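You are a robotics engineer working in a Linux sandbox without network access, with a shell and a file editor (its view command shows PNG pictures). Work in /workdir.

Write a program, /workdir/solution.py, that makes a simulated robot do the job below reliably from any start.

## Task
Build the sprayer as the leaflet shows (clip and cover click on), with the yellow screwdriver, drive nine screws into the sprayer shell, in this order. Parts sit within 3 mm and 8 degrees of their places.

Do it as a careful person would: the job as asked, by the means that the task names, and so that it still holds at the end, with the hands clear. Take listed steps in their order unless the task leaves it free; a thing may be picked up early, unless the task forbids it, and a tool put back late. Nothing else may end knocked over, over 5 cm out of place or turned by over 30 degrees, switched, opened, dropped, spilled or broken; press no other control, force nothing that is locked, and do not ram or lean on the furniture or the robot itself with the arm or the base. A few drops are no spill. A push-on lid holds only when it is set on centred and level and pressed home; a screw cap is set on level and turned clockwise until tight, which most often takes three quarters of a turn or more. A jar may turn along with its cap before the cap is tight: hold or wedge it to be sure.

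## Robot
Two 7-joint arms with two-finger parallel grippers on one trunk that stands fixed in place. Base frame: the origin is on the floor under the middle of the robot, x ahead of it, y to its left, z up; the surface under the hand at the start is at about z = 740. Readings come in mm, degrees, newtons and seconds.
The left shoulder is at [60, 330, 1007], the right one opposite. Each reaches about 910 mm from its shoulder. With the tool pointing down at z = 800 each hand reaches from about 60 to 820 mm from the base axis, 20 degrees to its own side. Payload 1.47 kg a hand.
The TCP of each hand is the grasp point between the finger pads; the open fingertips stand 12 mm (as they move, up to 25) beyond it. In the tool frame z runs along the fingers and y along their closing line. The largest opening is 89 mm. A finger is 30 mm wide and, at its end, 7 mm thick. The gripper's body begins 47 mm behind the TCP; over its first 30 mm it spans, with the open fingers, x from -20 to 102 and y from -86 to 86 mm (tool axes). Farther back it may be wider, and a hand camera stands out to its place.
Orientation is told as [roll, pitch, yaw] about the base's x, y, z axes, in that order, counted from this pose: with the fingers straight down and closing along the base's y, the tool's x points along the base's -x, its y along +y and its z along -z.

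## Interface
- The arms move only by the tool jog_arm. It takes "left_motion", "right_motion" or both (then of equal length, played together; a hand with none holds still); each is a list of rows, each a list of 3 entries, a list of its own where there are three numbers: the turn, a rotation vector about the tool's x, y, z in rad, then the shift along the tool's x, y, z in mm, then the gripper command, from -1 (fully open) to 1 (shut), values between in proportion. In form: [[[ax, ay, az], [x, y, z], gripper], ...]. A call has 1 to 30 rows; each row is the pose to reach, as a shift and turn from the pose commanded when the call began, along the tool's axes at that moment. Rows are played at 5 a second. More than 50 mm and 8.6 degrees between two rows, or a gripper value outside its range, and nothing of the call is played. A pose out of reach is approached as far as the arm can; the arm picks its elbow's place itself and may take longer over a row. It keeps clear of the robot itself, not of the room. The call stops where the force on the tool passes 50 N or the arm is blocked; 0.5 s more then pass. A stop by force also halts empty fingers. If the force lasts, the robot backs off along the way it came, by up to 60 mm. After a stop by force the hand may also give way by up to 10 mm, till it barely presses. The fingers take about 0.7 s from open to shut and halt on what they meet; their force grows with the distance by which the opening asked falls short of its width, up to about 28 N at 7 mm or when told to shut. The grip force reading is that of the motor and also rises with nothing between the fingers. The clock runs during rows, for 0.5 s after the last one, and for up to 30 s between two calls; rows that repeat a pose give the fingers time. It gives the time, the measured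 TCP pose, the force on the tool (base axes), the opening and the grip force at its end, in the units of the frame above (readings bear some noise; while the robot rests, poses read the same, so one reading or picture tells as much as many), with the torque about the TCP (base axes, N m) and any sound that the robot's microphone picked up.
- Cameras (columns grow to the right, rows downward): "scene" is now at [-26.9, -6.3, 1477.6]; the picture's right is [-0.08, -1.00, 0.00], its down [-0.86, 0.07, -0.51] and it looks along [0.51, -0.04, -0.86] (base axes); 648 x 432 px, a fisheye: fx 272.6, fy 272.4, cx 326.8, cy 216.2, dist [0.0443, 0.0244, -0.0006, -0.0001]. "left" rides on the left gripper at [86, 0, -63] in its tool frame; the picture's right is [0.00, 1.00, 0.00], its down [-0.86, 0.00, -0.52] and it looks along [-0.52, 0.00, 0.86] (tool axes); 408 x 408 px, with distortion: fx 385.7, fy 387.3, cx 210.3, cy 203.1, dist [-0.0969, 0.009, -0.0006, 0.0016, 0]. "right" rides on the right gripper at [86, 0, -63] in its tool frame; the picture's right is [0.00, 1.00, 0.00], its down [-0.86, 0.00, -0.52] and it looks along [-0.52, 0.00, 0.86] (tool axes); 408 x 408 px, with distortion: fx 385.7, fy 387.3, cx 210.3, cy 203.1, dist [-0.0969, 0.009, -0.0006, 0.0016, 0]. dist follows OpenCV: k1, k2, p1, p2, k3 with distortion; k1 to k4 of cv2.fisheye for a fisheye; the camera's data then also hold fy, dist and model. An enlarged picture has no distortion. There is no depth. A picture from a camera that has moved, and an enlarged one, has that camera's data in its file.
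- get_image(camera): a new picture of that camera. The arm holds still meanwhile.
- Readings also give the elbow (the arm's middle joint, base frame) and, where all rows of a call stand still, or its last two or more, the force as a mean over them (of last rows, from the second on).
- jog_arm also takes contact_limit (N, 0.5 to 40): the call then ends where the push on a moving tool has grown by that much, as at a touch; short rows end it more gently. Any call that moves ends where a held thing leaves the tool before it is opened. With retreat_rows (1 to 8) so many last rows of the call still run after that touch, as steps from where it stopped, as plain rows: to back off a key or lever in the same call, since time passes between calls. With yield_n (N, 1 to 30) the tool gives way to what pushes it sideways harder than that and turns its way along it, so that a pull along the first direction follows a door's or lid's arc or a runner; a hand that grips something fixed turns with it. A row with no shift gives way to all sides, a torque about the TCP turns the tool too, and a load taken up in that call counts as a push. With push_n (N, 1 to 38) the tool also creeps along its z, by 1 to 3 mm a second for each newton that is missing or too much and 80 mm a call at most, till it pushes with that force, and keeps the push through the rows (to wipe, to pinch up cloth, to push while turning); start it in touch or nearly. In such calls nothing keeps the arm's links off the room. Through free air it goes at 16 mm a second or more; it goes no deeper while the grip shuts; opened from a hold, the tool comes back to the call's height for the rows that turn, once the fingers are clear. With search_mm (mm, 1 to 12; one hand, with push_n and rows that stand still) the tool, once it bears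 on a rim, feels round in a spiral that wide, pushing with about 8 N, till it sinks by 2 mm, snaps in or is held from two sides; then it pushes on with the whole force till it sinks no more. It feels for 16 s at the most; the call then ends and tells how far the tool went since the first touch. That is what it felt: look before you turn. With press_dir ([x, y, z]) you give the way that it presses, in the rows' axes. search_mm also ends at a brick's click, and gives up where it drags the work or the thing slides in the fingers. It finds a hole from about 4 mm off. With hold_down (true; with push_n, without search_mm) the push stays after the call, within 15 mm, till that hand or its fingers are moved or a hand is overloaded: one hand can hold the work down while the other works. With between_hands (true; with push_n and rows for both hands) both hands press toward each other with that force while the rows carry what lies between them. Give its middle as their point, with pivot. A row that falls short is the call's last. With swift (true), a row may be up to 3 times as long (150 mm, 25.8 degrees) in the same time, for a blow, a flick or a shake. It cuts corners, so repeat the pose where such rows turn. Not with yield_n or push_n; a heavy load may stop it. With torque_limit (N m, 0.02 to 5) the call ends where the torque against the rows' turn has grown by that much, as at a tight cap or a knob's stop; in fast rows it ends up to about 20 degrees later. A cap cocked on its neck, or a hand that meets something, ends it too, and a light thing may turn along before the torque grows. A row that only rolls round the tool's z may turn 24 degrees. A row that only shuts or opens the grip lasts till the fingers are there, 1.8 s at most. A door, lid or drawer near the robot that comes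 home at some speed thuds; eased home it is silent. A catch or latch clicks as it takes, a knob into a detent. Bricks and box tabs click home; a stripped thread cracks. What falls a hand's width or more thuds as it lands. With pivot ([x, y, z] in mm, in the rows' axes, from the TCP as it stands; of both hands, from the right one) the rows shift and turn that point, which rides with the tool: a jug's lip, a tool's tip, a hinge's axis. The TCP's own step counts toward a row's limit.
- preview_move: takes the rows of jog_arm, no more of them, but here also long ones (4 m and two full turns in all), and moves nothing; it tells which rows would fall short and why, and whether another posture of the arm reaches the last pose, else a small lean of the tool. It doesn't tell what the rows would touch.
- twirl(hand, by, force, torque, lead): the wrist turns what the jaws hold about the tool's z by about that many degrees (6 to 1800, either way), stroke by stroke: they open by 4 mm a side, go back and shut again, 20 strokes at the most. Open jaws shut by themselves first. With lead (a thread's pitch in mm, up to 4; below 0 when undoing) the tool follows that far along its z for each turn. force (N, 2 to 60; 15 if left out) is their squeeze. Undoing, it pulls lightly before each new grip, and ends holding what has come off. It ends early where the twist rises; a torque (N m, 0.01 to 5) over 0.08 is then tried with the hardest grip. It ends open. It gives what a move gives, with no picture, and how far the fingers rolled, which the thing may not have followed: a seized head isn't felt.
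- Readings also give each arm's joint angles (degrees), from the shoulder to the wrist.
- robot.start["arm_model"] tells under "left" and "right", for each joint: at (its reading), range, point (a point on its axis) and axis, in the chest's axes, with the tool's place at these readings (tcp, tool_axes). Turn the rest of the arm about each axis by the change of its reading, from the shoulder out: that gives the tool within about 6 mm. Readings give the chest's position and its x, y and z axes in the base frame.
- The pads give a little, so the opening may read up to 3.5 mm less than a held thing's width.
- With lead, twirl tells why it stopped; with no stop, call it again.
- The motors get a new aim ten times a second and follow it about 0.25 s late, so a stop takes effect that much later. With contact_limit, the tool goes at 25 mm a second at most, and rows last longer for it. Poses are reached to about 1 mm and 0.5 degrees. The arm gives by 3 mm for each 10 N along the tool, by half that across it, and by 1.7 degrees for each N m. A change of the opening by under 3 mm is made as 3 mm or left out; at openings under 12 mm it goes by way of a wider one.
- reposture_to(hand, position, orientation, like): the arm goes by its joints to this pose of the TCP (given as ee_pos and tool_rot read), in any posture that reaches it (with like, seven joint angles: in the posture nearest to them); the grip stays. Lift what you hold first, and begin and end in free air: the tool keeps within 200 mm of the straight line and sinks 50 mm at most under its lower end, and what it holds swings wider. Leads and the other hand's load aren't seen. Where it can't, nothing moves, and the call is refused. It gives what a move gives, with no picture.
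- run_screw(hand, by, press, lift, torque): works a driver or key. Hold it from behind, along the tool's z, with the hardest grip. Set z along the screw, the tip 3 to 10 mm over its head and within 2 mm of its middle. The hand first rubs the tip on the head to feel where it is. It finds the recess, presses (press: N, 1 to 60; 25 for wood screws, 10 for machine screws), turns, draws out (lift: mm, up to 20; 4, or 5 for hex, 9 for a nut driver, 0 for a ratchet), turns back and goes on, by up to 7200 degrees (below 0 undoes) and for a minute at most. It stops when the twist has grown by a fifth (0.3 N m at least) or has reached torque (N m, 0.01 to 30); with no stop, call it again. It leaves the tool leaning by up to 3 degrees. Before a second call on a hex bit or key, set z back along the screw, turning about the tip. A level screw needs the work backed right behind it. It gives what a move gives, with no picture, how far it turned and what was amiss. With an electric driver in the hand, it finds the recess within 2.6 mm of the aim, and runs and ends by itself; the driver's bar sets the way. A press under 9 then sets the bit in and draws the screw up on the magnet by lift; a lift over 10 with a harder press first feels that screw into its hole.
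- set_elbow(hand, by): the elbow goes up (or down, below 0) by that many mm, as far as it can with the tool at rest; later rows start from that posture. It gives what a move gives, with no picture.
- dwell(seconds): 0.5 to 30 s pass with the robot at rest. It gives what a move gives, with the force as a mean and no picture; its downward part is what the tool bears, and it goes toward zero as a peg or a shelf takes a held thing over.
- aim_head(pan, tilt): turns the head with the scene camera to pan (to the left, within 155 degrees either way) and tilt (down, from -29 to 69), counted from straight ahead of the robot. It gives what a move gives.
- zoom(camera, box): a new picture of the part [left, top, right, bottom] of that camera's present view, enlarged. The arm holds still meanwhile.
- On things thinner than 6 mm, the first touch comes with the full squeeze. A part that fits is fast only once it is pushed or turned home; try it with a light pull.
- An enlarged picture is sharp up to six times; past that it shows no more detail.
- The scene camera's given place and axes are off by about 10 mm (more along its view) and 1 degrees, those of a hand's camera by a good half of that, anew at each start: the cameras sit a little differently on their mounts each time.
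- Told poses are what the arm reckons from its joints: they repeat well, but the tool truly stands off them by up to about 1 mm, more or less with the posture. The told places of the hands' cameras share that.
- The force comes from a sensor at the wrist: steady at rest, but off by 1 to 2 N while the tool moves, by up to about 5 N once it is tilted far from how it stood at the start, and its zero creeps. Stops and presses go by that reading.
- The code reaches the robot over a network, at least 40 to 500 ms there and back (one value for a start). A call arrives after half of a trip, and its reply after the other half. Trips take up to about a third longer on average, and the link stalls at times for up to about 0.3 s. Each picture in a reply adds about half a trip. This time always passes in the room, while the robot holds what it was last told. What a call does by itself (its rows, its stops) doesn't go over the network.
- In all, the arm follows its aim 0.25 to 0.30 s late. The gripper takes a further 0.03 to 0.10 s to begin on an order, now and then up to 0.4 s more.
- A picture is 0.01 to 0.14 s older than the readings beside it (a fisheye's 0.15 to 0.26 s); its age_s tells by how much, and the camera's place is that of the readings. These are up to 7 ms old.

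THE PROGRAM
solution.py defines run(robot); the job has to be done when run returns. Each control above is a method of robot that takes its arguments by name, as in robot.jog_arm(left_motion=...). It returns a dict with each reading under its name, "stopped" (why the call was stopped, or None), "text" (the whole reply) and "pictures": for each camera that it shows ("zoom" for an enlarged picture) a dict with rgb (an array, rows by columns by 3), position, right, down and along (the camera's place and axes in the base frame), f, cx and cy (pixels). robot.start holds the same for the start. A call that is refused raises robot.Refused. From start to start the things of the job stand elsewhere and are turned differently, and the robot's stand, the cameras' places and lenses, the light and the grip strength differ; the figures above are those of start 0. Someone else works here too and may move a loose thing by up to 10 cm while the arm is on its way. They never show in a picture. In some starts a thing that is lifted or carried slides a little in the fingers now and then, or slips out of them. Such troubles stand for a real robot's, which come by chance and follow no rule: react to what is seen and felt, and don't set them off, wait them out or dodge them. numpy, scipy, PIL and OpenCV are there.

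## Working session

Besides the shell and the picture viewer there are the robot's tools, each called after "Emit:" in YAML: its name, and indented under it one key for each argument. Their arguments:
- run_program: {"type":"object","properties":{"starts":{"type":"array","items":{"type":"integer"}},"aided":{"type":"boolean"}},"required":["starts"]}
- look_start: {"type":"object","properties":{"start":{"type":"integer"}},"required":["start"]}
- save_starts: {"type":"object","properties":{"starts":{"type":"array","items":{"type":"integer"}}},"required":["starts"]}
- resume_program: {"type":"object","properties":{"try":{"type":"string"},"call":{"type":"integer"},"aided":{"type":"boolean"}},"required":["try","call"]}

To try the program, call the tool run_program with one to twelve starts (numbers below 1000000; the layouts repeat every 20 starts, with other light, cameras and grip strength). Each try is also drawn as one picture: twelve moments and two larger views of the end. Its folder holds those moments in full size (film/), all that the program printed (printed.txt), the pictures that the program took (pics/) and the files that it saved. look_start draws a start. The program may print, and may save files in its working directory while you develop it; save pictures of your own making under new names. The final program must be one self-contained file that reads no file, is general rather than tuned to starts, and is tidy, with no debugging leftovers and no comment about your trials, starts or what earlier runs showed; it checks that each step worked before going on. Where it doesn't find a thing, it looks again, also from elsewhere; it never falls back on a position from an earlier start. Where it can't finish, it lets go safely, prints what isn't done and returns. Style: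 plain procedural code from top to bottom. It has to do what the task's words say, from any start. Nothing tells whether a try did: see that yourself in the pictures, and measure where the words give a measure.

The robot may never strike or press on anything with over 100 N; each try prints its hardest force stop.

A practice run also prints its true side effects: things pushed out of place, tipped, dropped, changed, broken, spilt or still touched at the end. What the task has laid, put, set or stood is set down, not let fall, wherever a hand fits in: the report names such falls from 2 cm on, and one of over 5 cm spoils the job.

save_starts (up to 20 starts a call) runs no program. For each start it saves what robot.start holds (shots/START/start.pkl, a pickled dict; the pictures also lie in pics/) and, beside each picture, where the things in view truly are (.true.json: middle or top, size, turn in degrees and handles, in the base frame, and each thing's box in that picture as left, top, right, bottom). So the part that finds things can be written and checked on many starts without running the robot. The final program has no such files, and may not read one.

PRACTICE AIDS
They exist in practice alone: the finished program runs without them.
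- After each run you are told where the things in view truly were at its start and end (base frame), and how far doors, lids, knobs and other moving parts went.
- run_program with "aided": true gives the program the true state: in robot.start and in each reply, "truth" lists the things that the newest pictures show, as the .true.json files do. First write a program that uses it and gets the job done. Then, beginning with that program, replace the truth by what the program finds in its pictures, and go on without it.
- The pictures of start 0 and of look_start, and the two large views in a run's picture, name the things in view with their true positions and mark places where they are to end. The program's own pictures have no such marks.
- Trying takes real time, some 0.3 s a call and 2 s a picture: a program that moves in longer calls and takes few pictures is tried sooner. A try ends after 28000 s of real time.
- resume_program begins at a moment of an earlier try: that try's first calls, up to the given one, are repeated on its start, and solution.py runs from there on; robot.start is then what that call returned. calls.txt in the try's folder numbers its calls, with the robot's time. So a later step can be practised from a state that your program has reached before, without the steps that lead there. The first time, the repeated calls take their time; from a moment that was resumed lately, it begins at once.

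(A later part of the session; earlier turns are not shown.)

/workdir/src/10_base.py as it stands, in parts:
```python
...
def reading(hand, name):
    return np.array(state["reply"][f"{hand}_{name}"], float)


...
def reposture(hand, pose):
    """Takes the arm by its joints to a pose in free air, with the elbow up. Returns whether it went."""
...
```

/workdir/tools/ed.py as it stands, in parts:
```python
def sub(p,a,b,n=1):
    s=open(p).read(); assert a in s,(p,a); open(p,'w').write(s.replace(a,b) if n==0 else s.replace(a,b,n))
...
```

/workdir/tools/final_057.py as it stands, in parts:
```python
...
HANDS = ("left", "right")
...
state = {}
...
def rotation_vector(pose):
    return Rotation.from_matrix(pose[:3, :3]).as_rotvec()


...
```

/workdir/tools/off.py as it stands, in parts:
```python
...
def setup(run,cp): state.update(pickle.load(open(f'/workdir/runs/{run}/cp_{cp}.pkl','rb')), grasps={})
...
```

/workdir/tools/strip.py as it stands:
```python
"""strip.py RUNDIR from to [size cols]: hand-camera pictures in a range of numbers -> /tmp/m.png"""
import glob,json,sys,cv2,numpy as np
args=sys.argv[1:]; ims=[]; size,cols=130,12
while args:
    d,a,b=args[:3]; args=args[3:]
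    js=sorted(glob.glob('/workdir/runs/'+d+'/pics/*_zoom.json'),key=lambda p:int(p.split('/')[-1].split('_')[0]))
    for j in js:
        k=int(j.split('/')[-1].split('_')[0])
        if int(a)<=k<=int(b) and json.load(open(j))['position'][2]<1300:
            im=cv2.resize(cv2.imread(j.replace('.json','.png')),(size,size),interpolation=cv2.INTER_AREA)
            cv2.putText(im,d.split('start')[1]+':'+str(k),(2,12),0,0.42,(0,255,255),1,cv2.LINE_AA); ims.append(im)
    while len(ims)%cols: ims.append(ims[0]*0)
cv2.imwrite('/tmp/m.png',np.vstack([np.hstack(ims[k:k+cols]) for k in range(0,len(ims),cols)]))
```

```bash
cd /workdir && cat src/40_fit.py; cat src/dev.py; cat tools/off.py
```

```text
# ---------------------------------------------------------------- fitting a model to pictures

# Hue, its spread, and the least saturation. They allow for overexposure, which pales a colour and turns yellow greenish.
HUES = {"red": (0, 11, 0.4), "orange": (24, 8, 0.45), "brass": (41, 9, 0.4), "yellow": (54, 16, 0.45), "green": (137, 18, 0.2),
        "teal": (175, 7, 0.48), "table": (190, 16, 0.18), "blue": (227, 14, 0.26), "purple": (260, 16, 0.3)}
# The brightness at which a grey begins to count, and from which it counts in full.
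GREYS = {"light": (0.27, 0.4), "steel": (0.18, 0.26)}


def ramp(values, zero, one):
    return np.clip((values - zero) / (one - zero), 0, 1)


def likeness(rgb, colour):
    """How much each pixel looks like a colour, from 0 to 1."""
    hue, saturation, value = cv2.split(cv2.cvtColor(rgb / np.float32(255), cv2.COLOR_RGB2HSV))
    if colour in GREYS:
        return ramp(value, *GREYS[colour]) * ramp(saturation, 0.3, 0.18)
    if colour == "black":
        return np.maximum(ramp(value, 0.2, 0.13) * ramp(saturation, 0.7, 0.5), ramp(value, 0.42, 0.3) * ramp(saturation, 0.25, 0.15))
    middle, width, least = HUES[colour]
    vivid = ramp(saturation, 0.75 * least, 1.15 * least)
    return ramp(np.abs((hue - middle + 180) % 360 - 180), 1.5 * width, 0.8 * width) * vivid * ramp(value, 0.04, 0.1)


def tip_reach(opening):
    """How far the fingertips stand beyond the TCP."""
    return np.interp(opening, [0, 10, 22, 36, 53, 71, 89], [24.4, 25.1, 25.5, 24.6, 22.6, 18.4, 12.5])


FINGER = [block("black", (-15.6, 15.6), (-0.3, 7.5), (-40, 0.6)), block("black", (-15, 15), (0, 16), (-70, -10.5))]
PALM = [block("light", (-22, 34), (-54, 54), (-185, -44))]


def gripper_at(pose, opening):
    """A gripper as bodies for casting rays."""
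    return [(PALM, pose)] + [(FINGER, pose @ turn(Z, half) @ shift(0, opening / 2, tip_reach(opening))) for half in (0, 180)]


def fingers_in(view):
    """The grippers as they stood for a view, if they were near enough to matter."""
    return [body for pose, opening in view["hands"].values() if view["camera"] != "scene" for body in gripper_at(pose, opening)]


def outline(pieces, pose, view, others):
    """Points on a model's edges that a view shows, the way across each edge, and the colours on its two sides."""
    eye = view["pose"][:3, 3]
    point, along, first, second = (np.vstack([piece["rim"] for piece in pieces]) @ pose[:3, :3].T).transpose(1, 0, 2)
    ray = point + pose[:3, 3] - eye
    front = np.array([(ray * first).sum(1) < 0, (ray * second).sum(1) < 0])
    across = np.cross(ray / np.linalg.norm(ray, axis=1, keepdims=True), along)
    length = np.linalg.norm(across, axis=1)
    keep = ((front[0] != front[1]) | front[0] & ((first * second).sum(1) < 0.45)) & (length > 0.3)
    pixel = project(view, eye + ray)
    keep &= ((pixel > 4) & (pixel < np.array(view["rgb"].shape[1::-1]) - 5)).all(1)
    ray, across, out = ray[keep], across[keep] / length[keep, None], (first + second)[keep]
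    rays = np.vstack([ray + 0.03 * out, ray - 0.35 * across, ray + 0.35 * across])
    depth, colour, normal = (np.array(np.split(a, 3)) for a in cast([(pieces, pose)] + others, eye, rays))
    step = (colour[1] != colour[2]) | ((normal[1] * normal[2]).sum(1) < 0.5)
    keep = ((depth[0] - 1) * np.linalg.norm(ray, axis=1) > -0.3) & step
    return eye + ray[keep], across[keep], colour[1:, keep]


def edge_offsets(view, points, across, colours, reach):
    """How far across, in mm, the picture's best edge lies from each point, and how well it suits."""
    scale = scale_at(view, points.mean(0))
    pace = max(1 / scale, reach / 12)
    count = int(np.ceil(reach / pace)) + 3
    offsets = np.arange(-count, count + 1) * pace
    pixels = project(view, points[:, None] + offsets[:, None] * across[:, None]).astype(np.float32)
    smooth = cv2.GaussianBlur(view["rgb"].astype(np.float32), (0, 0), max(0.8, 0.6 * pace * scale))
    profile = cv2.remap(smooth, pixels[..., 0], pixels[..., 1], cv2.INTER_LINEAR, borderMode=cv2.BORDER_REPLICATE)
    slope = np.linalg.norm(profile[:, 3:-1] - profile[:, 1:-3], axis=2)
    change = np.zeros_like(slope)
    for colour in set(colours.ravel()) - {"", "other"}:
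        like = likeness(profile, colour)
        change += (like[:, :-4] - like[:, 4:]) * ((colours[0] == colour) * 1 - (colours[1] == colour))[:, None]
    suit = slope / (slope + 18) * np.clip(0.45 + 0.8 * change, 0.1, 1)
    crest = (slope[:, 1:-1] >= slope[:, :-2]) & (slope[:, 1:-1] >= slope[:, 2:])
    best = (suit[:, 1:-1] * crest * np.exp(-(offsets[3:-3] / reach) ** 2)).argmax(1) + 1
    rows = np.arange(len(best))
    before, top, after = (slope[rows, best + k] for k in (-1, 0, 1))
    fine = np.clip(0.5 * (after - before) / np.maximum(2 * top - before - after, 1e-3), -0.5, 0.5)
    return offsets[best + 2] + fine * pace, suit[rows, best] * crest[rows, best - 1]


WIDE = np.array([4, 3, 2, 1.4, 1, 0.7, 0.7])


def refine(pieces, pose, views, freedom, others=(), reaches=WIDE[1:], axes=np.eye(4)):
    """Draws a model's edges onto those of the views. The freedom gives degrees and mm along the given axes.

    Returns the pose and the share of the edges that the pictures bear out.
    """
    spread = np.concatenate([np.radians(freedom[:3]), freedom[3:]])
    frame = axes[:3, :3]
    start, values, share = pose, np.zeros(6), 0.0
    for reach in reaches:
        rows, found = [], []
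        for view in views:
            points, across, colours = outline(pieces, pose, view, list(others) + fingers_in(view))
            if len(points) > 3:
                rows.append(np.hstack([np.cross(points - pose[:3, 3], across) @ frame, across @ frame]) * spread)
                found.append(edge_offsets(view, points, across, colours, reach))
        if not rows:
            return pose, 0.0
        rows, (offset, suit) = np.vstack(rows), np.hstack(found)
        step = np.zeros(6)
        for _ in range(4):
            weight = 4 * suit / (1 + ((offset - rows @ step) / (0.3 * reach)) ** 2)
            step = np.linalg.solve(rows.T * weight @ rows + np.eye(6), rows.T * weight @ offset - values)
        values += step
        pose = shift(start[:3, 3] + frame @ (values * spread)[3:]) @ turn(frame @ (values * spread)[:3]) @ shift(-start[:3, 3]) @ start
        share = np.mean((np.abs(offset - rows @ step) < 0.6 * reach) * ramp(suit, 0.08, 0.2))
    return pose, share


def marks_offset(name, view, pose):
    """By how much the screw holes of the shell or the cover show off their places in a view; zero where too few are made out."""
    radius = HOLE_RADII[name]
    line = np.linspace(-1, 1, 13) * (radius + 1.4)
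    disc = np.array([(x, y, 0) for x in line for y in line if np.hypot(x, y) < radius + 1.39])
    pattern = ramp(np.linalg.norm(disc, axis=1), radius - 0.5, radius + 0.5)
    pattern = (pattern - pattern.mean()) / np.linalg.norm(pattern - pattern.mean())
    line = np.arange(-4, 4.1, 0.25)
    offsets = np.stack(np.meshgrid(line, line, line[8:-8:4]), -1).reshape(-1, 3) @ view["pose"][:3, :3].T
    votes, marks = -0.01 * (offsets ** 2).sum(1), apply(pose, MARKS[name])
    for mark in marks[in_sight(view, marks)]:
        pixels = project(view, mark + offsets[:, None] + disc).astype(np.float32)
        seen = cv2.remap(grey(view), pixels[..., 0], pixels[..., 1], cv2.INTER_CUBIC)
        seen -= seen.mean(1, keepdims=True)
        votes += np.maximum(seen @ pattern / (np.linalg.norm(seen, axis=1) + 10), 0) ** 2
    say("   anchor", view["camera"], votes.max(), offsets[votes.argmax()])
    return offsets[votes.argmax()] * (votes.max() > 1.25)


def find_wells(view, point):
    """Pixels of the dark spots in a view that are of a well's size at the distance of the point."""
    scale = scale_at(view, point)
    image = cv2.GaussianBlur(grey(view), (0, 0), 0.7)
    ground = cv2.morphologyEx(image, cv2.MORPH_CLOSE, cv2.getStructuringElement(cv2.MORPH_ELLIPSE, (2 * int(5 * scale) + 1,) * 2))
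    _, _, boxes, middles = cv2.connectedComponentsWithStats(((image < 0.68 * ground) & (ground > 60)).astype(np.uint8))
    area = boxes[:, 4] / scale ** 2
    return middles[(area > 12) & (area < 60) & (boxes[:, 2:4].max(1) < 11 * scale) & (boxes[:, 4] > 0.45 * boxes[:, 2] * boxes[:, 3])]


def find_marks(name, view, point):
    """Pixels in a view that may be screw holes of the shell or the cover, near a point."""
    return find_wells(view, point) if name == "cover" else find_holes(view, point[2], 1.0, 2.2, 0.65)


def fit_marks(name, pose, views, freedom):
    """Fits the shell or the cover, from a few mm off, to its screw holes. Returns the merit, 2 at best, and the pose."""
    spread, marks = np.concatenate([np.radians(freedom[:3]), freedom[3:]]), MARKS[name]
    outward = np.column_stack([np.zeros(9), (name == "cover") * (marks[:, 1] > 30) * (marks[:, 1] - 60) / 28, np.ones(9)])
    spots = []
    for view in views:
        towards = apply(inverse(pose), view["pose"][:3, 3]) - marks
        facing = (outward * towards).sum(1) > 0.4 * np.linalg.norm(outward, axis=1) * np.linalg.norm(towards, axis=1)
        shown = marks[facing & in_sight(view, apply(pose, marks))]
        pixels = find_marks(name, view, apply(pose, shown.mean(0))) if len(shown) else []
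        spots += [(view, mark, pixels) for mark in shown if len(pixels)]

    def misses(values):
        out = []
        for view, mark, pixels in spots:
            point = apply(pose @ nudge(values * spread), mark)
            offsets = (pixels - project(view, point)) / scale_at(view, point)
            out.append(offsets[np.linalg.norm(offsets, axis=1).argmin()])
        return np.array(out).reshape(-1, 2)

    values = np.zeros(6)
    for scale in (freedom[4], 1.5, 0.5):
        values = least_squares(lambda v: np.append(misses(v), 0.2 * v), values, loss="cauchy", f_scale=scale).x
    met = {(*mark, *view["pose"][:3, 3].round(-1)) for (view, mark, _), miss in zip(spots, misses(values)) if np.linalg.norm(miss) < 0.9}
    eyes = {tuple(view["pose"][:3, 3].round(-1)) for view in views}
    return min(len(met) / (2.5 * len(eyes)), 2), pose @ nudge(values * spread)


import pickle, time
LOG = []
OUT = open('out.txt', 'w', buffering=1)
NAMES={'motor':'pump motor','head':'pump head','clip':'orange motor clip','filter':'line filter','green':'green circuit board','jet':'brass jet','lamp':'blue lamp board','black':'black contact','red':'red contact','cell':'sprayer cell','switch':'teal micro switch','driver':'yellow screwdriver','cover':'sprayer cover','shell':'sprayer shell'}
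def say(*a):
    print(*[np.round(x, 2).tolist() if isinstance(x, (np.ndarray, float, np.floating)) else x for x in a], file=OUT)
def keep(view, tag):
    for t in state["reply"].get('truth') or []: TRUTH[t['name']] = t
    view['tag'] = tag; LOG.append(view); return view
def dump():
    pickle.dump(LOG, open('log.pkl', 'wb'))
def keep_state():
    LOG.append({'tag': 'state', 'state': {k: v for k, v in state.items() if k not in ('robot', 'grasps')}})
TRUTH = {}
def truth_of(name):
    t = TRUTH.get(NAMES.get(name))
    return ("TRUE", t.get("centre"), t.get("yaw"), t.get("tilt")) if t else ""
def ypr_(p): return Rotation.from_matrix(p[:3,:3]).as_euler('ZYX',degrees=True)
COUNT, KEYS = [0], set()
CHAOS = {"calls": 0}
import traceback
def checkpoint(tag):
    say("CHECKPOINT", tag, COUNT[0], state["reply"]["t"])
    say("=====", tag, state["reply"]["t"], time.process_time())
    pickle.dump({k: v for k, v in state.items() if k not in ('robot', 'grasps')}, open('cp_%s.pkl' % tag, 'wb'))
def restore(robot, path):
    state.update(pickle.load(open(path, 'rb')), robot=robot, grasps={})
whole = run
def job(robot, resume=None, until=None):
    try:
        if not resume:
            return whole(robot)
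        restore(robot, resume)
        try:
            for name in ["shell", *SEATS, "screws"]:
                if name in state["done"] or name == "shell" and state["done"]: continue
                checkpoint(name)
                take_step(name)
                state["done"].append(name)
                if name == until: break
        except Trouble as trouble:
            say("FAILED", trouble)
        persist(recover)
        say("DONE", state["done"][-1:], state["reply"]["t"], time.process_time())
    finally:
        keep_state(); dump()
exec(open('/workdir/tools/lib.py').read())
import time,os
def setup(run,cp): state.update(pickle.load(open(f'/workdir/runs/{run}/cp_{cp}.pkl','rb')), grasps={})
def log(run): return pickle.load(open(f'/workdir/runs/{run}/log.pkl','rb'))
def fake(hand,name,hold,T,w):
    j=postures(hand,T)[0][0]; rep=state['reply']=dict(state['reply'])
    rep[hand+'_ee_pos']=T[:3,3]-state[hand]['offset']; rep[hand+'_tool_rot']=Rotation.from_matrix((T@turn(Y,180))[:3,:3]).as_euler('xyz',degrees=True)
    rep[hand+'_joint angles']=j; rep[hand+'_elbow']=forward(hand,j[None])[3][0]; rep[hand+'_gripper_width']=w
    state[hand].update(aim=T,load=name and {'name':name,'hold':hold,'width':w}); state['things'].pop(name,None); state['blocked']=[]
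def sheet(ims,cols,path='/tmp/m.png',rgb=True):
    ims=list(ims)
    while len(ims)%cols: ims.append(ims[0]*0)
    out=np.vstack([np.hstack(ims[k:k+cols]) for k in range(0,len(ims),cols)])
    cv2.imwrite(path,out[:,:,::-1] if rgb else out)
```

```bash
cd /workdir && sed -n 1,215p src/70_steps.py
```

```text
# ---------------------------------------------------------------- looking closely

def close_views(hand, name, pose):
    """Enlarged pictures of a thing by a hand's camera from where that is."""
    if name in MARKS:
        return [keep(view, name) for view in look_at_bosses(hand, pose)]
    return [keep(look(hand, pose[:3, 3], span(name) * 1.25 + 36), name)]


def anchored(views):
    """The views that a hand has just taken, shifted so that the housing in the nest shows just where it is known to be."""
    name = "cover" if "cover" in state["done"] else "shell"
    if name not in state["things"]:
        return views
    pose = state["things"][name]
    offset = marks_offset(name, keep(look(views[0]["camera"], pose[:3, 3], 260), "anchor"), pose)
    return [dict(view, pose=shift(-offset) @ view["pose"]) for view in views]


def viewpoints(hand, point, distance, tilts):
    """Tool poses from which the hand's camera looks at a point, the camera's poses, and their costs."""
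    poses = np.array([viewpoint(hand, point, distance + extra, yaw, tilt)
                      for extra in (0, 90) for tilt in tilts for yaw in range(0, 360, 20)])
    ease = postures(hand, poses)[1]
    room = headroom(poses, np.vstack([body_points(89), finger_points(20, 89)[::9] + [0, 0, 25]]))
    sights = poses @ state[hand]["mount"]
    far = np.linalg.norm(sights[:, :3, 3] - point, axis=1) / distance
    return poses, sights, np.where((ease > 0.05) & (room > 10), 3 * (far - 1) + (1 - ease) ** 2, np.inf)


def best_pair(hand, poses, sights, costs):
    """Two of the viewpoints with a good angle between them and little turning of the wrist: their cost and their indices."""
    apart = np.degrees(np.arccos(np.clip(sights[:, :3, 2] @ sights[:, :3, 2].T, -1, 1)))
    roll = postures(hand, poses)[0][:, 6]
    pairs = (costs + np.abs(roll - reading(hand, "joint angles")[6]) / 500)[:, None] + costs + np.abs(roll[:, None] - roll) / 500
    pairs += 5 * ramp(apart, 55, 0)
    return pairs.min(), list(np.unravel_index(pairs.argmin(), pairs.shape))


def visit(name, pose, hand=None):
    """Takes a camera to two sides of a thing in turn and yields its hand: the given one if it gets there well.

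    A circuit board is not looked at edge on, and the green one, once it has fallen, from the side with the chips.
    """
    options = {}
    for each in HANDS:
        poses, sights, costs = viewpoints(each, pose[:3, 3], max(200, 1.35 * span(name)), (31, 15, 0, -12, -24))
        facing = sights[:, :3, 2] @ pose[:3, :3] @ GRIPS[name][0][0]
        unclear = ramp(facing if name == "green" and name in state["lost"] else np.abs(facing), 0.33, 0.1) * (name in SLABS)
        cost, pair = best_pair(each, poses, sights, costs + ramp(sights[:, 2, 2], -0.7, -0.5) + 2 * unclear)
        options[each] = cost, poses[pair]
    hand = min(HANDS, key=lambda each: options[each][0] - 2 * (each == hand))
    park(other(hand))
    for station in options[hand][1] if np.isfinite(options[hand][0]) else ():
        travel(hand, station)
        yield hand


def views_of(name, pose, hand=None, correct=list):
    """Close pictures of a thing from two sides, each set with the given correction; none where no camera gets near."""
    return [view for each in visit(name, pose, hand) for view in correct(close_views(each, name, pose))]


def look_down(point, distance, field):
    """A picture of a point from straight above, or from as near to that as a hand gets; None where none gets there."""
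    options = []
    for hand in HANDS:
        poses, sights, costs = viewpoints(hand, point, distance, (31, 15, 0))
        costs += np.abs(postures(hand, poses)[0][:, 6] - reading(hand, "joint angles")[6]) / 200 + 20 * np.hypot(*sights[:, :2, 2].T)
        options.append((costs.min() + gap(tool(hand), shift(point))[0] / 300, hand, poses[costs.argmin()]))
    cost, hand, pose = min(options, key=lambda option: option[0])
    if not np.isfinite(cost):
        return None
    park(other(hand))
    set_opening(hand, 89)
    travel(hand, pose)
    return keep(look(hand, point, field), "down")


def settle(name, pose, views, freedom=(4, 4, 8, 4, 4, 2)):
    """Fits a thing that is near the given pose. Returns the merit, 2 at the very best, and the pose."""
    if name in MARKS:
        return fit_marks(name, pose, views, np.array(freedom, float))
    return merit_of(name, pose, views, freedom, WIDE[1:])


def grounded(name, pose):
    """The pose with the thing set exactly on the bench or in its cradle, where it is within the error of the pictures from there."""
    for lie in LIES[name]:
        flat = shift(pose[:3, 3]) @ swing(pose[:3, :3] @ lie[2, :3], Z) @ shift(-pose[:3, 3]) @ pose
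        flat = resting(name, flat, pose[:3, 3], support_level(pose[:3, 3]) + 2 * (name in state["cradled"]))
        if gap(flat, pose)[0] < 1.1 and gap(flat, pose)[1] < 2.5:
            return flat
    return pose


def fit_near(name, believed, views):
    """The merit and the pose of a thing that lies about where it is believed to, but perhaps quite differently."""
    point, reach = believed[:3, 3], max(15, 0.25 * span(name))
    fits = [settle(name, believed, views)]
    if name in MARKS:
        fits += [settle(name, raised(believed, up), views, (15, 15, 8, 15, 15, 15)) for up in (0, -12, 25, 50) if fits[0][0] < 2]
        return ranked(fits)[0]
    fits.append(settle(name, search(name, views[0], point, 10, [believed], neighbours(name, believed))[0][1], views))
    if name not in state["cradled"] and (name != "driver" or ranked(fits)[0][0] < 1.4):
        fits.append(best_fit(name, views, point, reach, LIES[name]))
    if ranked(fits)[0][0] < (1.3 if name in state["cradled"] else 1.65):
        merit, pose = tumbled_fit(name, views, point, reach + 5)
        say("   tumbled", merit, "against", ranked(fits)[0][0])
        fits.append((merit - 0.05, pose))
    return ranked(fits)[0]


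def right_way_round(name, pose, views):
    """Of the poses that look nearly like the given one, that which suits the views best when each is taken by itself."""
    if name not in LOOKALIKES:
        return pose
    poses = [pose] + [pose @ step for step in LOOKALIKES[name]]
    best = np.argmax([sum(merit_of(name, each, [view], [2] * 6, WIDE[2:])[0] for view in views) for each in poses])
    if best: say("   TURNED", name, best)
    return settle(name, poses[best], views)[1] if best else pose


def inspect(name):
    """Finds out exactly how a thing lies, where it is believed to be or close by. Returns whether it is there."""
    for _ in range(2):
        believed = state["things"][name]
        views = views_of(name, believed)
        if not views:
            return False
        merit, pose = fit_near(name, believed, views)
        say("inspect", name, views[0]["camera"], merit, pose[:3, 3], ypr_(pose), "moved", np.array(gap(believed, pose)), "ground", np.array(gap(pose, grounded(name, pose))), truth_of(name))
        views[0]["fit"], views[0]["believed"], views[0]["things"], views[0]["truth"] = pose, believed, dict(state["things"]), TRUTH.get(NAMES.get(name))
        if merit > 0.9:
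            state["things"][name] = grounded(name, right_way_round(name, pose, views))
        if merit < 0.9 or (gap(believed, pose) < np.array([10, 45 if name in SLABS else 360])).all():
            break
    return merit > 1.1


def rough_places(name, views, near):
    """Rough poses of a thing that was lost at a point, by its colours in some views; those about that point first."""
    chart = widened(heights(near, 310, 2), 4)
    spots = [(point, view) for point, view in colour_spots(name, views)
             if np.linalg.norm(point - near) < 300 and height_at(chart, point) < TABLE + 75][:5]
    points = [on_level(view, project(view, point), min(height_at(chart, point), TABLE + 35) + 8) for point, view in spots]
    say("  spots", name, views[0]["camera"], np.array(points), "near", near)
    return [shift(point) for point in sorted(points, key=lambda point: np.linalg.norm((point - near)[:2]) > 100 + span(name))]


def guesses(name, near):
    """Yields poses at which to look for a thing: where the bench has changed, about where it last was, and then all over."""
    nest = state["things"]["nest"][:3, 3]
    for point in [nest] if near is None else [near, nest]:
        if name not in HANDLES:
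            yield from rough_places(name, changes_in([keep(view, "survey") for view in survey()]), point)[:3]
        view = look_down(point * [1, 1, 0] + [0, 0, TABLE], 380, 400)
        if view:
            yield from places_by_marks(name, [view], 9) if name in MARKS else rough_places(name, [view], point)
        yield from places_of(name, survey(), near)


def sightings(name):
    """Looks for a thing where it is believed to be, then wherever it may have got to. Yields its pose whenever it shows closely."""
    things = state["things"]
    if name in things and inspect(name):
        yield things[name]
    if name in state["cradled"]:
        before = things.get(name)
        take_stock()
        if name in things and (before is None or gap(before, things[name])[0] > 5) and inspect(name):
            yield things[name]
        state["cradled"].discard(name)
    if name in things:
        state["lost"][name] = things.pop(name)[:3, 3]
    for pose in guesses(name, state["lost"].get(name)):
        things[name] = pose
        if inspect(name):
            yield things[name]
        del things[name]
    raise Missing(f"the {name} was not found where it can be grasped")


def refit_shell():
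    """The shell has some play in its nest: finds out again just where it is."""
    pose = state["things"]["shell"]
    merit, fitted = settle("shell", pose, views_of("shell", pose), (0.01, 0.01, 1, 3, 3, 0.01))
    if merit > 1.1:
        state["things"]["shell"] = fitted
    say(" refit shell", merit, fitted[:3, 3] - pose[:3, 3], gap(pose, fitted)[1], fitted[:3, 3])


def refit_nest():
    """Finds out exactly where the empty nest is."""
    for _ in range(3):
        pose = state["things"]["nest"]
        fitted, share = refine(STOPS, pose, views_of("shell", pose), np.array([0.01, 0.01, 3, 9, 9, 0.01]),
                               neighbours("nest", pose), (9, 6, *WIDE))
        say(" refit nest", share, fitted[:3, 3], heading(fitted[:3, 0]), np.array(gap(pose, fitted)))
        state["things"]["nest"] = levelled(fitted)
        if share > 0.3 and gap(pose, fitted)[0] < 2:
            return
    raise Trouble("the nest was not made out")


# ---------------------------------------------------------------- the load between the fingers

def load_pose(hand):
    return tool(hand) @ inverse(state[hand]["load"]["hold"])


def holds_on(hand):
    width = state[hand]["load"]["width"]
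```

```bash
cd /workdir && python tools/strip.py 057_start422 160 200 057_start423 500 550 057_start425 478 520 057_start426 158 196 057_start426 468 510 057_start429 130 172
```

```text
(no output)
```

View /tmp/m.png

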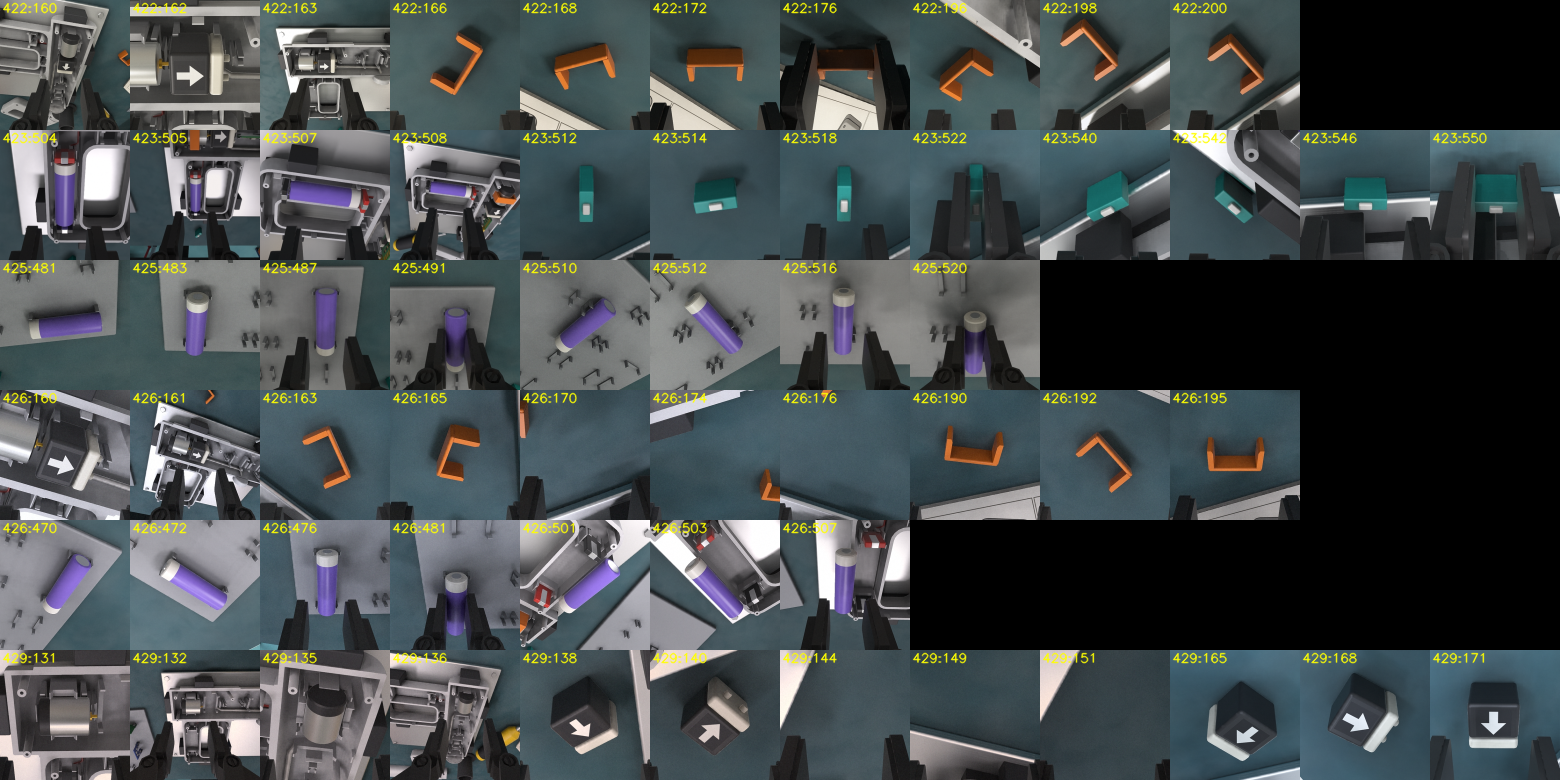

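```bash
cd /workdir; cat > /tmp/c1.py <<'E'
exec(open('/workdir/tools/off.py').read())
for s in range(410,420):
    run=f'056_start{s}'
    setup(run,'shell')
    out=[]
    for h in HANDS+('scene',):
        e=state[h]['error']; out.append(f"{h[0]} r{np.degrees(rotation_vector(e)).round(2).tolist()} t{e[:3,3].round(1).tolist()} o{state[h]['offset'].round(1).tolist()}")
    print(s,*out[:2],sep='  ')
    L=open(f'/workdir/runs/{run}/out.txt').read().split('\n')
    for h in HANDS:
        a=np.array([eval(l[l.index('['):]) for l in L if l.startswith('   anchor '+h) and float(l.split()[2])>1.25])
        print('    ',h,len(a),'mean',a.mean(0).round(2),'rms',np.sqrt((a**2).mean(0)).round(2))
E
python /tmp/c1.py; head -20 runs/056_start413/out.txt
```

```text
410  l r[-0.5, -0.46, -0.41] t[4.9, 3.6, 4.5] o[0.2, -0.4, 0.9]  r r[0.29, -0.52, -0.4] t[0.4, 3.9, -2.4] o[-0.2, 0.4, -0.5]
     left 24 mean [0.26 0.14 0.29] rms [0.47 0.38 0.68]
     right 32 mean [-0.03  0.1  -0.05] rms [0.22 0.2  0.17]
411  l r[-0.35, -0.4, 0.54] t[6.2, -3.1, -1.6] o[0.2, 0.3, -1.5]  r r[-0.39, -0.42, 0.74] t[-3.8, 1.9, 3.3] o[-0.2, -0.3, -0.2]
     left 18 mean [ 0.5  -0.02 -0.33] rms [0.79 0.69 0.59]
     right 34 mean [0.11 0.08 0.18] rms [0.43 0.42 0.44]
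412  l r[-0.1, 0.15, 0.18] t[3.3, 1.2, 13.7] o[-0.3, -0.0, 1.3]  r r[0.27, 0.59, 1.03] t[2.0, 6.9, 5.4] o[0.3, 0.0, -0.3]
     left 24 mean [0.11 0.21 0.19] rms [0.43 0.39 0.63]
     right 24 mean [-0.2  -0.03 -0.1 ] rms [0.37 0.26 0.26]
413  l r[-0.74, 0.63, 0.63] t[-2.4, 0.3, 3.5] o[0.4, -0.2, -3.4]  r r[-0.03, 0.66, -0.4] t[-1.4, -9.5, 8.0] o[-0.4, 0.2, 0.2]
     left 15 mean [ 1.29  0.88 -1.34] rms [2.3  1.29 1.67]
     right 43 mean [0.31 0.12 0.18] rms [0.61 0.39 0.31]
414  l r[-0.2, -0.13, -0.43] t[-0.9, -6.3, -12.3] o[-0.2, 0.3, 0.1]  r r[-0.11, -0.08, -0.45] t[-4.8, -1.0, -4.3] o[0.2, -0.3, -0.4]
     left 26 mean [-0.37  0.14 -0.13] rms [0.51 0.32 0.59]
     right 24 mean [-0.12  0.06 -0.12] rms [0.39 0.28 0.28]
415  l r[-0.12, -1.07, -0.29] t[-4.8, 4.7, 1.6] o[-0.7, -0.7, 1.5]  r r[-0.01, 0.42, 0.52] t[3.0, 0.2, -8.7] o[0.7, 0.7, -0.3]
     left 20 mean [ 0.15  0.03 -0.23] rms [0.56 0.45 0.45]
     right 33 mean [-0.11  0.14  0.1 ] rms [0.29 0.35 0.29]
416  l r[0.12, -0.57, 0.06] t[-0.4, 0.2, -3.1] o[-0.1, -0.0, -0.1]  r r[-0.12, 0.12, 0.58] t[0.1, -0.3, -6.9] o[0.1, 0.0, -1.1]
     left 25 mean [0.12 0.66 0.05] rms [0.46 0.89 0.42]
     right 30 mean [0.09 0.41 0.15] rms [0.32 0.52 0.4 ]
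417  l r[-0.17, -0.4, -0.2] t[2.5, -2.8, -2.4] o[-0.5, 0.5, 0.2]  r r[-0.37, 0.06, 0.26] t[-0.5, 0.0, 0.5] o[0.5, -0.5, -0.1]
     left 33 mean [-0.13  0.05 -0.32] rms [0.44 0.31 0.43]
     right 26 mean [-0.16  0.17 -0.  ] rms [0.29 0.3  0.17]
418  l r[0.16, 0.12, -0.14] t[0.2, 5.6, 4.5] o[0.4, -0.0, 1.2]  r r[0.28, -0.11, 0.33] t[-0.0, 0.2, 1.6] o[-0.4, 0.0, 0.6]
     left 21 mean [-0.1  -0.03 -0.25] rms [0.45 0.57 0.62]
     right 38 mean [-0.26  0.25 -0.27] rms [0.61 0.52 0.46]
419  l r[0.37, 0.49, -0.48] t[-1.5, 5.6, -9.0] o[-0.2, -0.0, -0.2]  r r[-0.15, -0.33, 0.05] t[9.2, -1.3, 1.2] o[0.2, 0.0, -0.7]
     left 25 mean [-0.04  0.3  -0.14] rms [0.6  0.71 0.54]
     right 35 mean [0.27 0.02 0.28] rms [0.48 0.29 0.51]
reposture left [108.8, -43.3, -82.0, 99.6, -42.7, 88.4, -148.8] [0.4, 3.88, 0.04, 102.64, 0.11, 73.48, -179.49] [558.4, 325.8, 1025.9]
   -> [-51.5, 6.2, 54.6, 102.8, -5.2, 73.5, -175.3] (np.float64(0.4999999999998801), np.float64(0.24502017006511378))
found shell 8.55
balance scene [0.95, 0.96, 0.93]
reposture left [-97.1, -44.8, 122.2, 61.8, 37.5, 100.4, -175.3] [51.15, 32.91, 1.11, 64.33, 3.2, 92.08, -158.0] [410.02, -142.4, 1002.94]
   -> [52.0, 32.8, -0.2, 64.4, 3.8, 92.0, -158.4] (np.float64(0.11267526856367172), np.float64(0.12019984603861542))
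balance left [0.9, 0.93, 0.95]
balance right [0.97, 0.98, 0.97]
found nest 0.49000000953674316 [460.0, -152.0, 771.65] -90.12 [7.77, 0.0] next 0.23000000417232513
found cover 8.88
found driver 1.66 [614.88, 0.88, 756.2]
found holder 1.4 [552.3, -340.63, 774.26]
found cell 1.14 [1004.18, -411.67, 756.9]
found cell 1.8 [342.67, 190.3, 757.0]
found leaflet 0.5099999904632568 [788.49, -41.68, 0.0] -91.0
found clip 1.82 [435.82, 321.96, 746.13]
found switch 1.67 [256.59, 160.66, 750.29]
found head 1.85 [566.4, 96.12, 753.36]
CHECKPOINT shell 91 71.9
===== shell 71.9 20.7
```

```bash
cd /workdir && cat > /tmp/c2.py <<'E'
import glob,numpy as np,re
rows=[]
for f in sorted(glob.glob('/workdir/runs/0[45]*_start*/out.txt')):
    L=open(f).read().split('\n')
    if not any(l.startswith('balance right') for l in L) or not any('anchor' in l for l in L): continue
    i0=[i for i,l in enumerate(L) if l.startswith('balance scene')][0]; i1=[i for i,l in enumerate(L) if l.startswith('balance right')][0]
    for h in('left','right'):
        rep=[eval(l[l.index('['):l.index(']')+1])[2] for l in L[i0:i1] if l.startswith('reposture '+h)]
        a=np.array([eval(l[l.index('['):]) for l in L if l.startswith('   anchor '+h) and float(l.split()[2])>1.25]).reshape(-1,3)
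        if len(a)>5: rows.append((float(np.sqrt((a**2).sum(1).mean())),f.split('/')[-2],h,len(a),rep))
rows.sort(reverse=True)
print(len(rows))
for r in rows[:14]: print(round(r[0],2),*r[1:])
for h in('left','right'):
  for name,sel in(('twisted',lambda r:any(abs(x)>45 for x in r[4])),('plain',lambda r:not any(abs(x)>45 for x in r[4]))):
    v=[r[0] for r in rows if sel(r) and r[2]==h]; print(h,name,len(v),np.round(np.percentile(v,[50,90,100]),2) if v else '')
E
python /tmp/c2.py; grep -n "def travel" -A22 src/10_base.py; grep -n "def reposture" -A16 src/10_base.py
```

```text
42
3.12 056_start413 left 15 [122.2]
1.3 053_start168 left 35 [-52.6]
1.21 056_start411 left 18 []
1.18 052_start318 left 26 [-68.3]
1.16 052_start246 left 19 []
1.13 052_start234 right 19 []
1.08 056_start416 left 25 [-59.0]
1.07 056_start419 left 25 [-45.5]
1.02 055_start404 right 52 [-107.0]
1.01 052_start285 left 18 [-45.1]
0.99 052_start248 left 25 []
0.98 052_start318 right 40 []
0.95 056_start418 left 21 [-47.8]
0.93 053_start242 right 22 []
left twisted 14 [0.93 1.26 3.12]
left plain 7 [0.93 1.18 1.21]
right twisted 3 [0.79 0.97 1.02]
right plain 18 [0.73 0.95 1.13]
323:def travel(hand, goal):
324-    """Takes the hand to the goal, directly or else by way of a fresh posture."""
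325-    if max(gap(state[hand]["aim"], goal)) < 1.5:
326-        return
327-    twisted = int(abs(reading(hand, "joint angles")[2]) > 45 and not state[hand]["load"])
328-    for detour in ("none", "on the spot", (450, 260, 940), (500, 330, 960), (330, 380, 1020))[twisted:]:
329-        if detour == "on the spot":
330-            rise(hand, 70)
331-            reposture(hand, state[hand]["aim"])
332-        elif detour != "none":
333-            say("via", detour, bool(state[hand]["load"]))
334-            back, turned = (shift(np.multiply(detour, [1, SIDE[hand], 1]) - pose[:3, 3]) @ pose for pose in (state[hand]["aim"], goal))
335-            rise(hand, 70)
336-            play(hand, way_to(hand, back) or between(state[hand]["aim"], back))
337-            reposture(hand, turned)
338-        way = way_to(hand, goal)
339-        stop = "fell short" if way is None else play(hand, way)
340-        if stop is None:
341-            return
342-        if stop != "fell short":
343-            raise Trouble(f"the {hand} hand was stopped on its way: {stop}")
344-    raise Trouble(f"the {hand} arm cannot get there")
345-
299:def reposture(hand, pose):
300-    """Takes the arm by its joints to a pose in free air, with the elbow up. Returns whether it went."""
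301-    say("reposture", hand, reading(hand, "joint angles"), postures(hand, pose)[0][0], pose[:3, 3])
302-    angles = Rotation.from_matrix((pose @ turn(Y, 180))[:3, :3]).as_euler("xyz", degrees=True)
303-    try:
304-        call("reposture_to", hand=hand, position=(pose[:3, 3] - state[hand]["offset"]).tolist(), orientation=angles.tolist(),
305-             like=postures(hand, pose)[0][0].tolist())
306-    except state["robot"].Refused:
307-        say("  refused")
308-        return False
309-    say("   ->", reading(hand, "joint angles"), gap(pose, tool(hand)))
310-    state[hand]["aim"] = pose if max(gap(pose, tool(hand))) < 3 else tool(hand)
311-    return True
312-
313-
314-def rise(hand, room):
315-    """Goes straight up until the hand has so much room below it."""
```

```bash
cd /workdir && python - <<'E'
exec(open('/workdir/tools/ed.py').read())
sub('src/10_base.py','''def travel(hand, goal):
''','''def twisted(hand):
    """Whether the upper arm has wound far away from the elbow-up posture."""
    return abs(reading(hand, "joint angles")[2]) > 45


def travel(hand, goal):
''')
sub('src/10_base.py','''    twisted = int(abs(reading(hand, "joint angles")[2]) > 45 and not state[hand]["load"])
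    for detour in ("none", "on the spot", (450, 260, 940), (500, 330, 960), (330, 380, 1020))[twisted:]:''','''    first = int(twisted(hand) and not state[hand]["load"])
    for detour in ("none", "on the spot", (450, 260, 940), (500, 330, 960), (330, 380, 1020))[first:]:''')
sub('src/30_calibrate.py','''            travel(hand, station)
''','''            travel(hand, station)
            if twisted(hand):
                reposture(hand, station)
''')
E
cat /tmp/main.py; cat tools/build.sh; grep -n "twisted" src/*.py
```

```text
def run(robot):
    job(robot)
#!/bin/bash
cd /workdir; cat src/[0-9]*.py src/dev.py ${1:-/tmp/main.py} > solution.py; python3 -m py_compile solution.py && echo built
src/10_base.py:323:def twisted(hand):
src/10_base.py:332:    first = int(twisted(hand) and not state[hand]["load"])
src/30_calibrate.py:130:            if twisted(hand):
```

```bash
cd /workdir && tools/build.sh /tmp/main.py
```

```text
built
```

Emit:
run_program:
  starts: [413,433,453]

```text
start 413: the program ran to its end; ended at 1903 s after 1135 calls; force stops 0; side effects: none; picture: runs/058_start413/film.png
truly, at the start (base frame, mm): pump motor middle [483.0, 180.0, 760.0], turned -101.0 degrees; pump head middle [566.0, 97.0, 753.0], turned 60.0 degrees; green circuit board middle [481.0, 44.0, 763.0], turned -90.0 degrees; line filter middle [416.0, 181.0, 758.0], turned -101.0 degrees; brass jet middle [416.0, 110.0, 755.0], turned 90.0 degrees; blue lamp board middle [416.0, 41.0, 761.0], turned -90.0 degrees; red contact middle [368.0, 135.0, 762.0], turned -90.0 degrees; black contact middle [318.0, 135.0, 762.0], turned -90.0 degrees; sprayer cell middle [342.0, 191.0, 757.0], turned -90.0 degrees; sprayer cover middle [471.0, -460.0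, 753.0], turned 170.0 degrees; yellow screwdriver middle [614.0, 2.0, 757.0], turned -170.0 degrees; sprayer shell middle [453.0, -150.0, 771.0], turned -90.0 degrees; motor stock box middle [763.0, 360.0, 770.0], turned -88.0 degrees; motor stock box middle [758.0, 450.0, 770.0], turned -93.0 degrees; grey parts board middle [406.0, 113.0, 749.0], turned -90.0 degrees; motor stock box middle [873.0, 280.0, 770.0], turned -89.0 degrees
truly, at the end (base frame, mm): pump motor middle [513.0, -73.0, 778.0], turned -77.0 degrees; sprayer cover middle [453.0, -150.0, 791.0], turned -90.0 degrees; yellow screwdriver middle [611.0, -2.0, 757.0], turned -169.0 degrees; sprayer shell middle [453.0, -150.0, 771.0], turned -90.0 degrees

start 433: the program ran to its end; ended at 1244 s after 798 calls; force stops 0; side effects: none; picture: runs/058_start433/film.png
truly, at the start (base frame, mm): pump motor middle [483.0, 180.0, 760.0], turned -101.0 degrees; pump head middle [566.0, 97.0, 753.0], turned 60.0 degrees; green circuit board middle [481.0, 44.0, 763.0], turned -90.0 degrees; line filter middle [416.0, 181.0, 758.0], turned -101.0 degrees; brass jet middle [416.0, 110.0, 755.0], turned 90.0 degrees; blue lamp board middle [416.0, 41.0, 761.0], turned -90.0 degrees; red contact middle [368.0, 135.0, 762.0], turned -90.0 degrees; black contact middle [318.0, 135.0, 762.0], turned -90.0 degrees; sprayer cell middle [342.0, 191.0, 757.0], turned -90.0 degrees; orange motor clip middle [435.0, 322.0, 746.0], turned 27.0 degrees; sprayer cover middle [471.0, -460.0, 753.0], turned 170.0 degrees; yellow screwdriver middle [614.0, 2.0, 757.0], turned -170.0 degrees; sprayer shell middle [453.0, -150.0, 771.0], turned -90.0 degrees; grey parts board middle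 [406.0, 113.0, 749.0], turned -90.0 degrees; leaflet middle [785.0, -42.0, 873.0], turned -91.0 degrees
truly, at the end (base frame, mm): pump motor middle [513.0, -73.0, 778.0], turned -75.0 degrees; pump head middle [513.0, -109.0, 778.0], turned -90.0 degrees; green circuit board middle [511.0, -148.0, 777.0], turned -90.0 degrees; line filter middle [513.0, -188.0, 778.0], turned -77.0 degrees; brass jet middle [513.0, -233.0, 778.0], turned 19.0 degrees; blue lamp board middle [513.0, -240.0, 781.0], turned -90.0 degrees; red contact middle [459.0, -74.0, 777.0], turned -90.0 degrees; black contact middle [387.0, -75.0, 777.0], turned -89.0 degrees; sprayer cell middle [424.0, -74.0, 780.0], turned -90.0 degrees; orange motor clip middle [513.0, -73.0, 784.0], turned -89.0 degrees; sprayer cover middle [453.0, -149.0, 791.0], turned -90.0 degrees; yellow screwdriver middle [616.0, 3.0, 757.0], turned -169.0 degrees; sprayer shell middle [453.0, -150.0, 771.0], turned -90.0 degrees

start 453: the program ran to its end; ended at 1561 s after 962 calls; force stops 0; side effects: none; picture: runs/058_start453/film.png
truly, at the start (base frame, mm): pump motor middle [483.0, 180.0, 760.0], turned -101.0 degrees; pump head middle [567.0, 97.0, 753.0], turned 60.0 degrees; green circuit board middle [481.0, 44.0, 763.0], turned -90.0 degrees; line filter middle [416.0, 180.0, 758.0], turned -101.0 degrees; brass jet middle [416.0, 109.0, 755.0], turned 90.0 degrees; blue lamp board middle [416.0, 40.0, 761.0], turned -90.0 degrees; red contact middle [368.0, 135.0, 762.0], turned -90.0 degrees; black contact middle [318.0, 135.0, 762.0], turned -90.0 degrees; sprayer cell middle [342.0, 191.0, 757.0], turned -90.0 degrees; teal micro switch middle [256.0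, 161.0, 750.0], turned 89.0 degrees; orange motor clip middle [435.0, 322.0, 746.0], turned 27.0 degrees; sprayer cover middle [471.0, -460.0, 753.0], turned 170.0 degrees; yellow screwdriver middle [614.0, 2.0, 757.0], turned -170.0 degrees; sprayer shell middle [453.0, -150.0, 771.0], turned -90.0 degrees; grey parts board middle [406.0, 113.0, 749.0], turned -90.0 degrees
truly, at the end (base frame, mm): pump motor middle [513.0, -73.0, 778.0], turned -68.0 degrees; pump head middle [512.0, -108.0, 778.0], turned -90.0 degrees; green circuit board middle [511.0, -147.0, 777.0], turned -90.0 degrees; line filter middle [514.0, -189.0, 778.0], turned -68.0 degrees; brass jet middle [514.0, -233.0, 778.0], turned 14.0 degrees; red contact middle [458.0, -75.0, 777.0], turned -90.0 degrees; black contact middle [387.0, -75.0, 777.0], turned -90.0 degrees; sprayer cell middle [423.0, -75.0, 780.0], turned -90.0 degrees; orange motor clip middle [513.0, -73.0, 784.0], turned 91.0 degrees; sprayer cover middle [453.0, -150.0, 791.0], turned -90.0 degrees; yellow screwdriver middle [615.0, 2.0, 757.0], turned -170.0 degrees; sprayer shell middle [453.0, -150.0, 771.0], turned -90.0 degrees
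```

```bash
cd /workdir; for s in 413 433 453; do echo == $s; cat runs/058_start$s/printed.txt; grep -E "TROUBLE|FAILED|DONE|=====" runs/058_start$s/out.txt | cut -c1-150; done; cat > /tmp/c3.py <<'E'
exec(open('/workdir/tools/off.py').read())
import sys
for run in sys.argv[1:]:
    setup(run,'shell')
    L=open(f'/workdir/runs/{run}/out.txt').read().split('\n')
    for h in HANDS:
        e=state[h]['error']
        a=np.array([eval(l[l.index('['):]) for l in L if l.startswith('   anchor '+h) and float(l.split()[2])>1.25])
        print(run,h,f"r{np.degrees(rotation_vector(e)).round(2).tolist()} t{e[:3,3].round(1).tolist()} o{state[h]['offset'].round(1).tolist()}",len(a),'mean',a.mean(0).round(2),'rms',np.sqrt((a**2).mean(0)).round(2))
E
python /tmp/c3.py 056_start413 058_start413 058_start433 058_start453; head -12 runs/058_start413/out.txt
```

```text
== 413
===== shell 69.8 20.63
===== motor 69.8 20.64
===== head 120.6 23.56
===== clip 221.7 79.44
TROUBLE the clip has slipped out of the fingers 272.2 
===== filter 350.7 99.6
===== green 390.0 102.87
TROUBLE the left hand was stopped as it rose 416.4 
===== jet 497.9 132.29
===== lamp 543.0 135.0
===== black 574.8 139.11
===== red 612.2 142.24
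===== cell 641.9 145.57
TROUBLE the right hand was stopped on its way: stopped in row 9 (right hand): the held thing left the tool; the commanded pose is now the measured one
TROUBLE the left hand was stopped on its way: stopped in row 6 (left hand): the held thing left the tool; the commanded pose is now the measured one 6
===== switch 708.3 158.73
===== cover 779.8 165.39
TROUBLE the fingers met something beside the cover 864.5 
===== screws 977.9 190.26
TROUBLE the right hand was stopped on its way 1825.7 
DONE ['screws'] 1903.1 425.47
== 433
===== shell 81.7 21.36
===== motor 81.7 21.37
===== head 146.0 24.56
===== clip 265.7 52.02
===== filter 416.2 72.74
===== green 457.1 76.03
===== jet 490.0 79.88
===== lamp 523.8 82.29
===== black 557.5 86.4
===== red 590.1 89.7
===== cell 622.4 92.98
===== switch 655.0 95.88
===== cover 693.3 99.98
===== screws 863.9 120.47
DONE ['screws'] 1244.0 208.1
== 453
===== shell 73.7 20.69
===== motor 73.7 20.7
===== head 131.6 23.8
===== clip 227.5 47.54
===== filter 355.9 65.65
===== green 395.0 68.96
===== jet 427.4 72.91
===== lamp 460.7 75.34
===== black 495.5 79.61
===== red 528.0 82.76
===== cell 559.0 86.11
===== switch 588.9 88.9
===== cover 661.0 95.77
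===== screws 818.4 115.35
DONE ['screws'] 1561.0 295.47
056_start413 left r[-0.74, 0.63, 0.63] t[-2.4, 0.3, 3.5] o[0.4, -0.2, -3.4] 15 mean [ 1.29  0.88 -1.34] rms [2.3  1.29 1.67]
056_start413 right r[-0.03, 0.66, -0.4] t[-1.4, -9.5, 8.0] o[-0.4, 0.2, 0.2] 43 mean [0.31 0.12 0.18] rms [0.61 0.39 0.31]
058_start413 left r[-0.61, 0.6, 0.23] t[-2.4, 0.2, 6.5] o[0.2, -0.1, -0.3] 33 mean [0.29 0.93 0.31] rms [0.86 1.12 0.65]
058_start413 right r[0.01, 0.6, -0.63] t[-1.2, -9.0, 7.1] o[-0.2, 0.1, -0.7] 38 mean [0.63 0.32 0.07] rms [0.86 0.5  0.39]
058_start433 left r[-0.42, 0.16, -0.01] t[4.7, 3.9, -10.7] o[-0.4, 0.3, 0.8] 15 mean [-0.25 -0.04  0.25] rms [0.68 0.35 0.52]
058_start433 right r[0.34, 0.49, 0.29] t[1.0, 0.6, 5.6] o[0.4, -0.3, -0.5] 43 mean [-0.2   0.34 -0.07] rms [0.41 0.47 0.3 ]
058_start453 left r[0.38, 0.75, -0.55] t[8.8, -1.9, 14.9] o[-0.0, -0.3, 0.6] 23 mean [-0.63 -0.02  0.  ] rms [0.91 0.27 0.23]
058_start453 right r[-0.37, 0.45, -0.15] t[0.0, 3.3, 1.3] o[0.0, 0.3, 0.3] 40 mean [ 0.07  0.19 -0.02] rms [0.29 0.28 0.19]
reposture left [108.8, -43.3, -82.0, 99.6, -42.7, 88.4, -148.8] [0.4, 3.88, 0.04, 102.64, 0.11, 73.48, -179.49] [558.4, 325.8, 1025.9]
   -> [-51.0, 6.0, 53.9, 103.0, -4.8, 73.4, -175.9] (np.float64(0.6164414002969659), np.float64(0.22360677504513013))
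found shell 8.62
balance scene [0.95, 0.96, 0.93]
reposture left [-96.6, -44.8, 121.7, 62.2, 37.6, 100.2, -175.5] [51.23, 32.87, 1.1, 64.38, 3.17, 92.02, -157.94] [409.62, -142.77, 1002.99]
   -> [52.4, 32.8, -0.8, 64.5, 4.1, 91.9, -158.4] (np.float64(0.4986817585931392), np.float64(0.14142134726246627))
balance left [0.9, 0.94, 0.96]
balance right [0.97, 0.98, 0.97]
found nest 0.46000000834465027 [460.0, -152.0, 771.65] -89.85 [7.81, 0.0] next 0.2199999988079071
found cover 8.89
found driver 1.65 [614.16, 1.55, 756.11]
found holder 1.42 [553.04, -340.37, 774.28]
```

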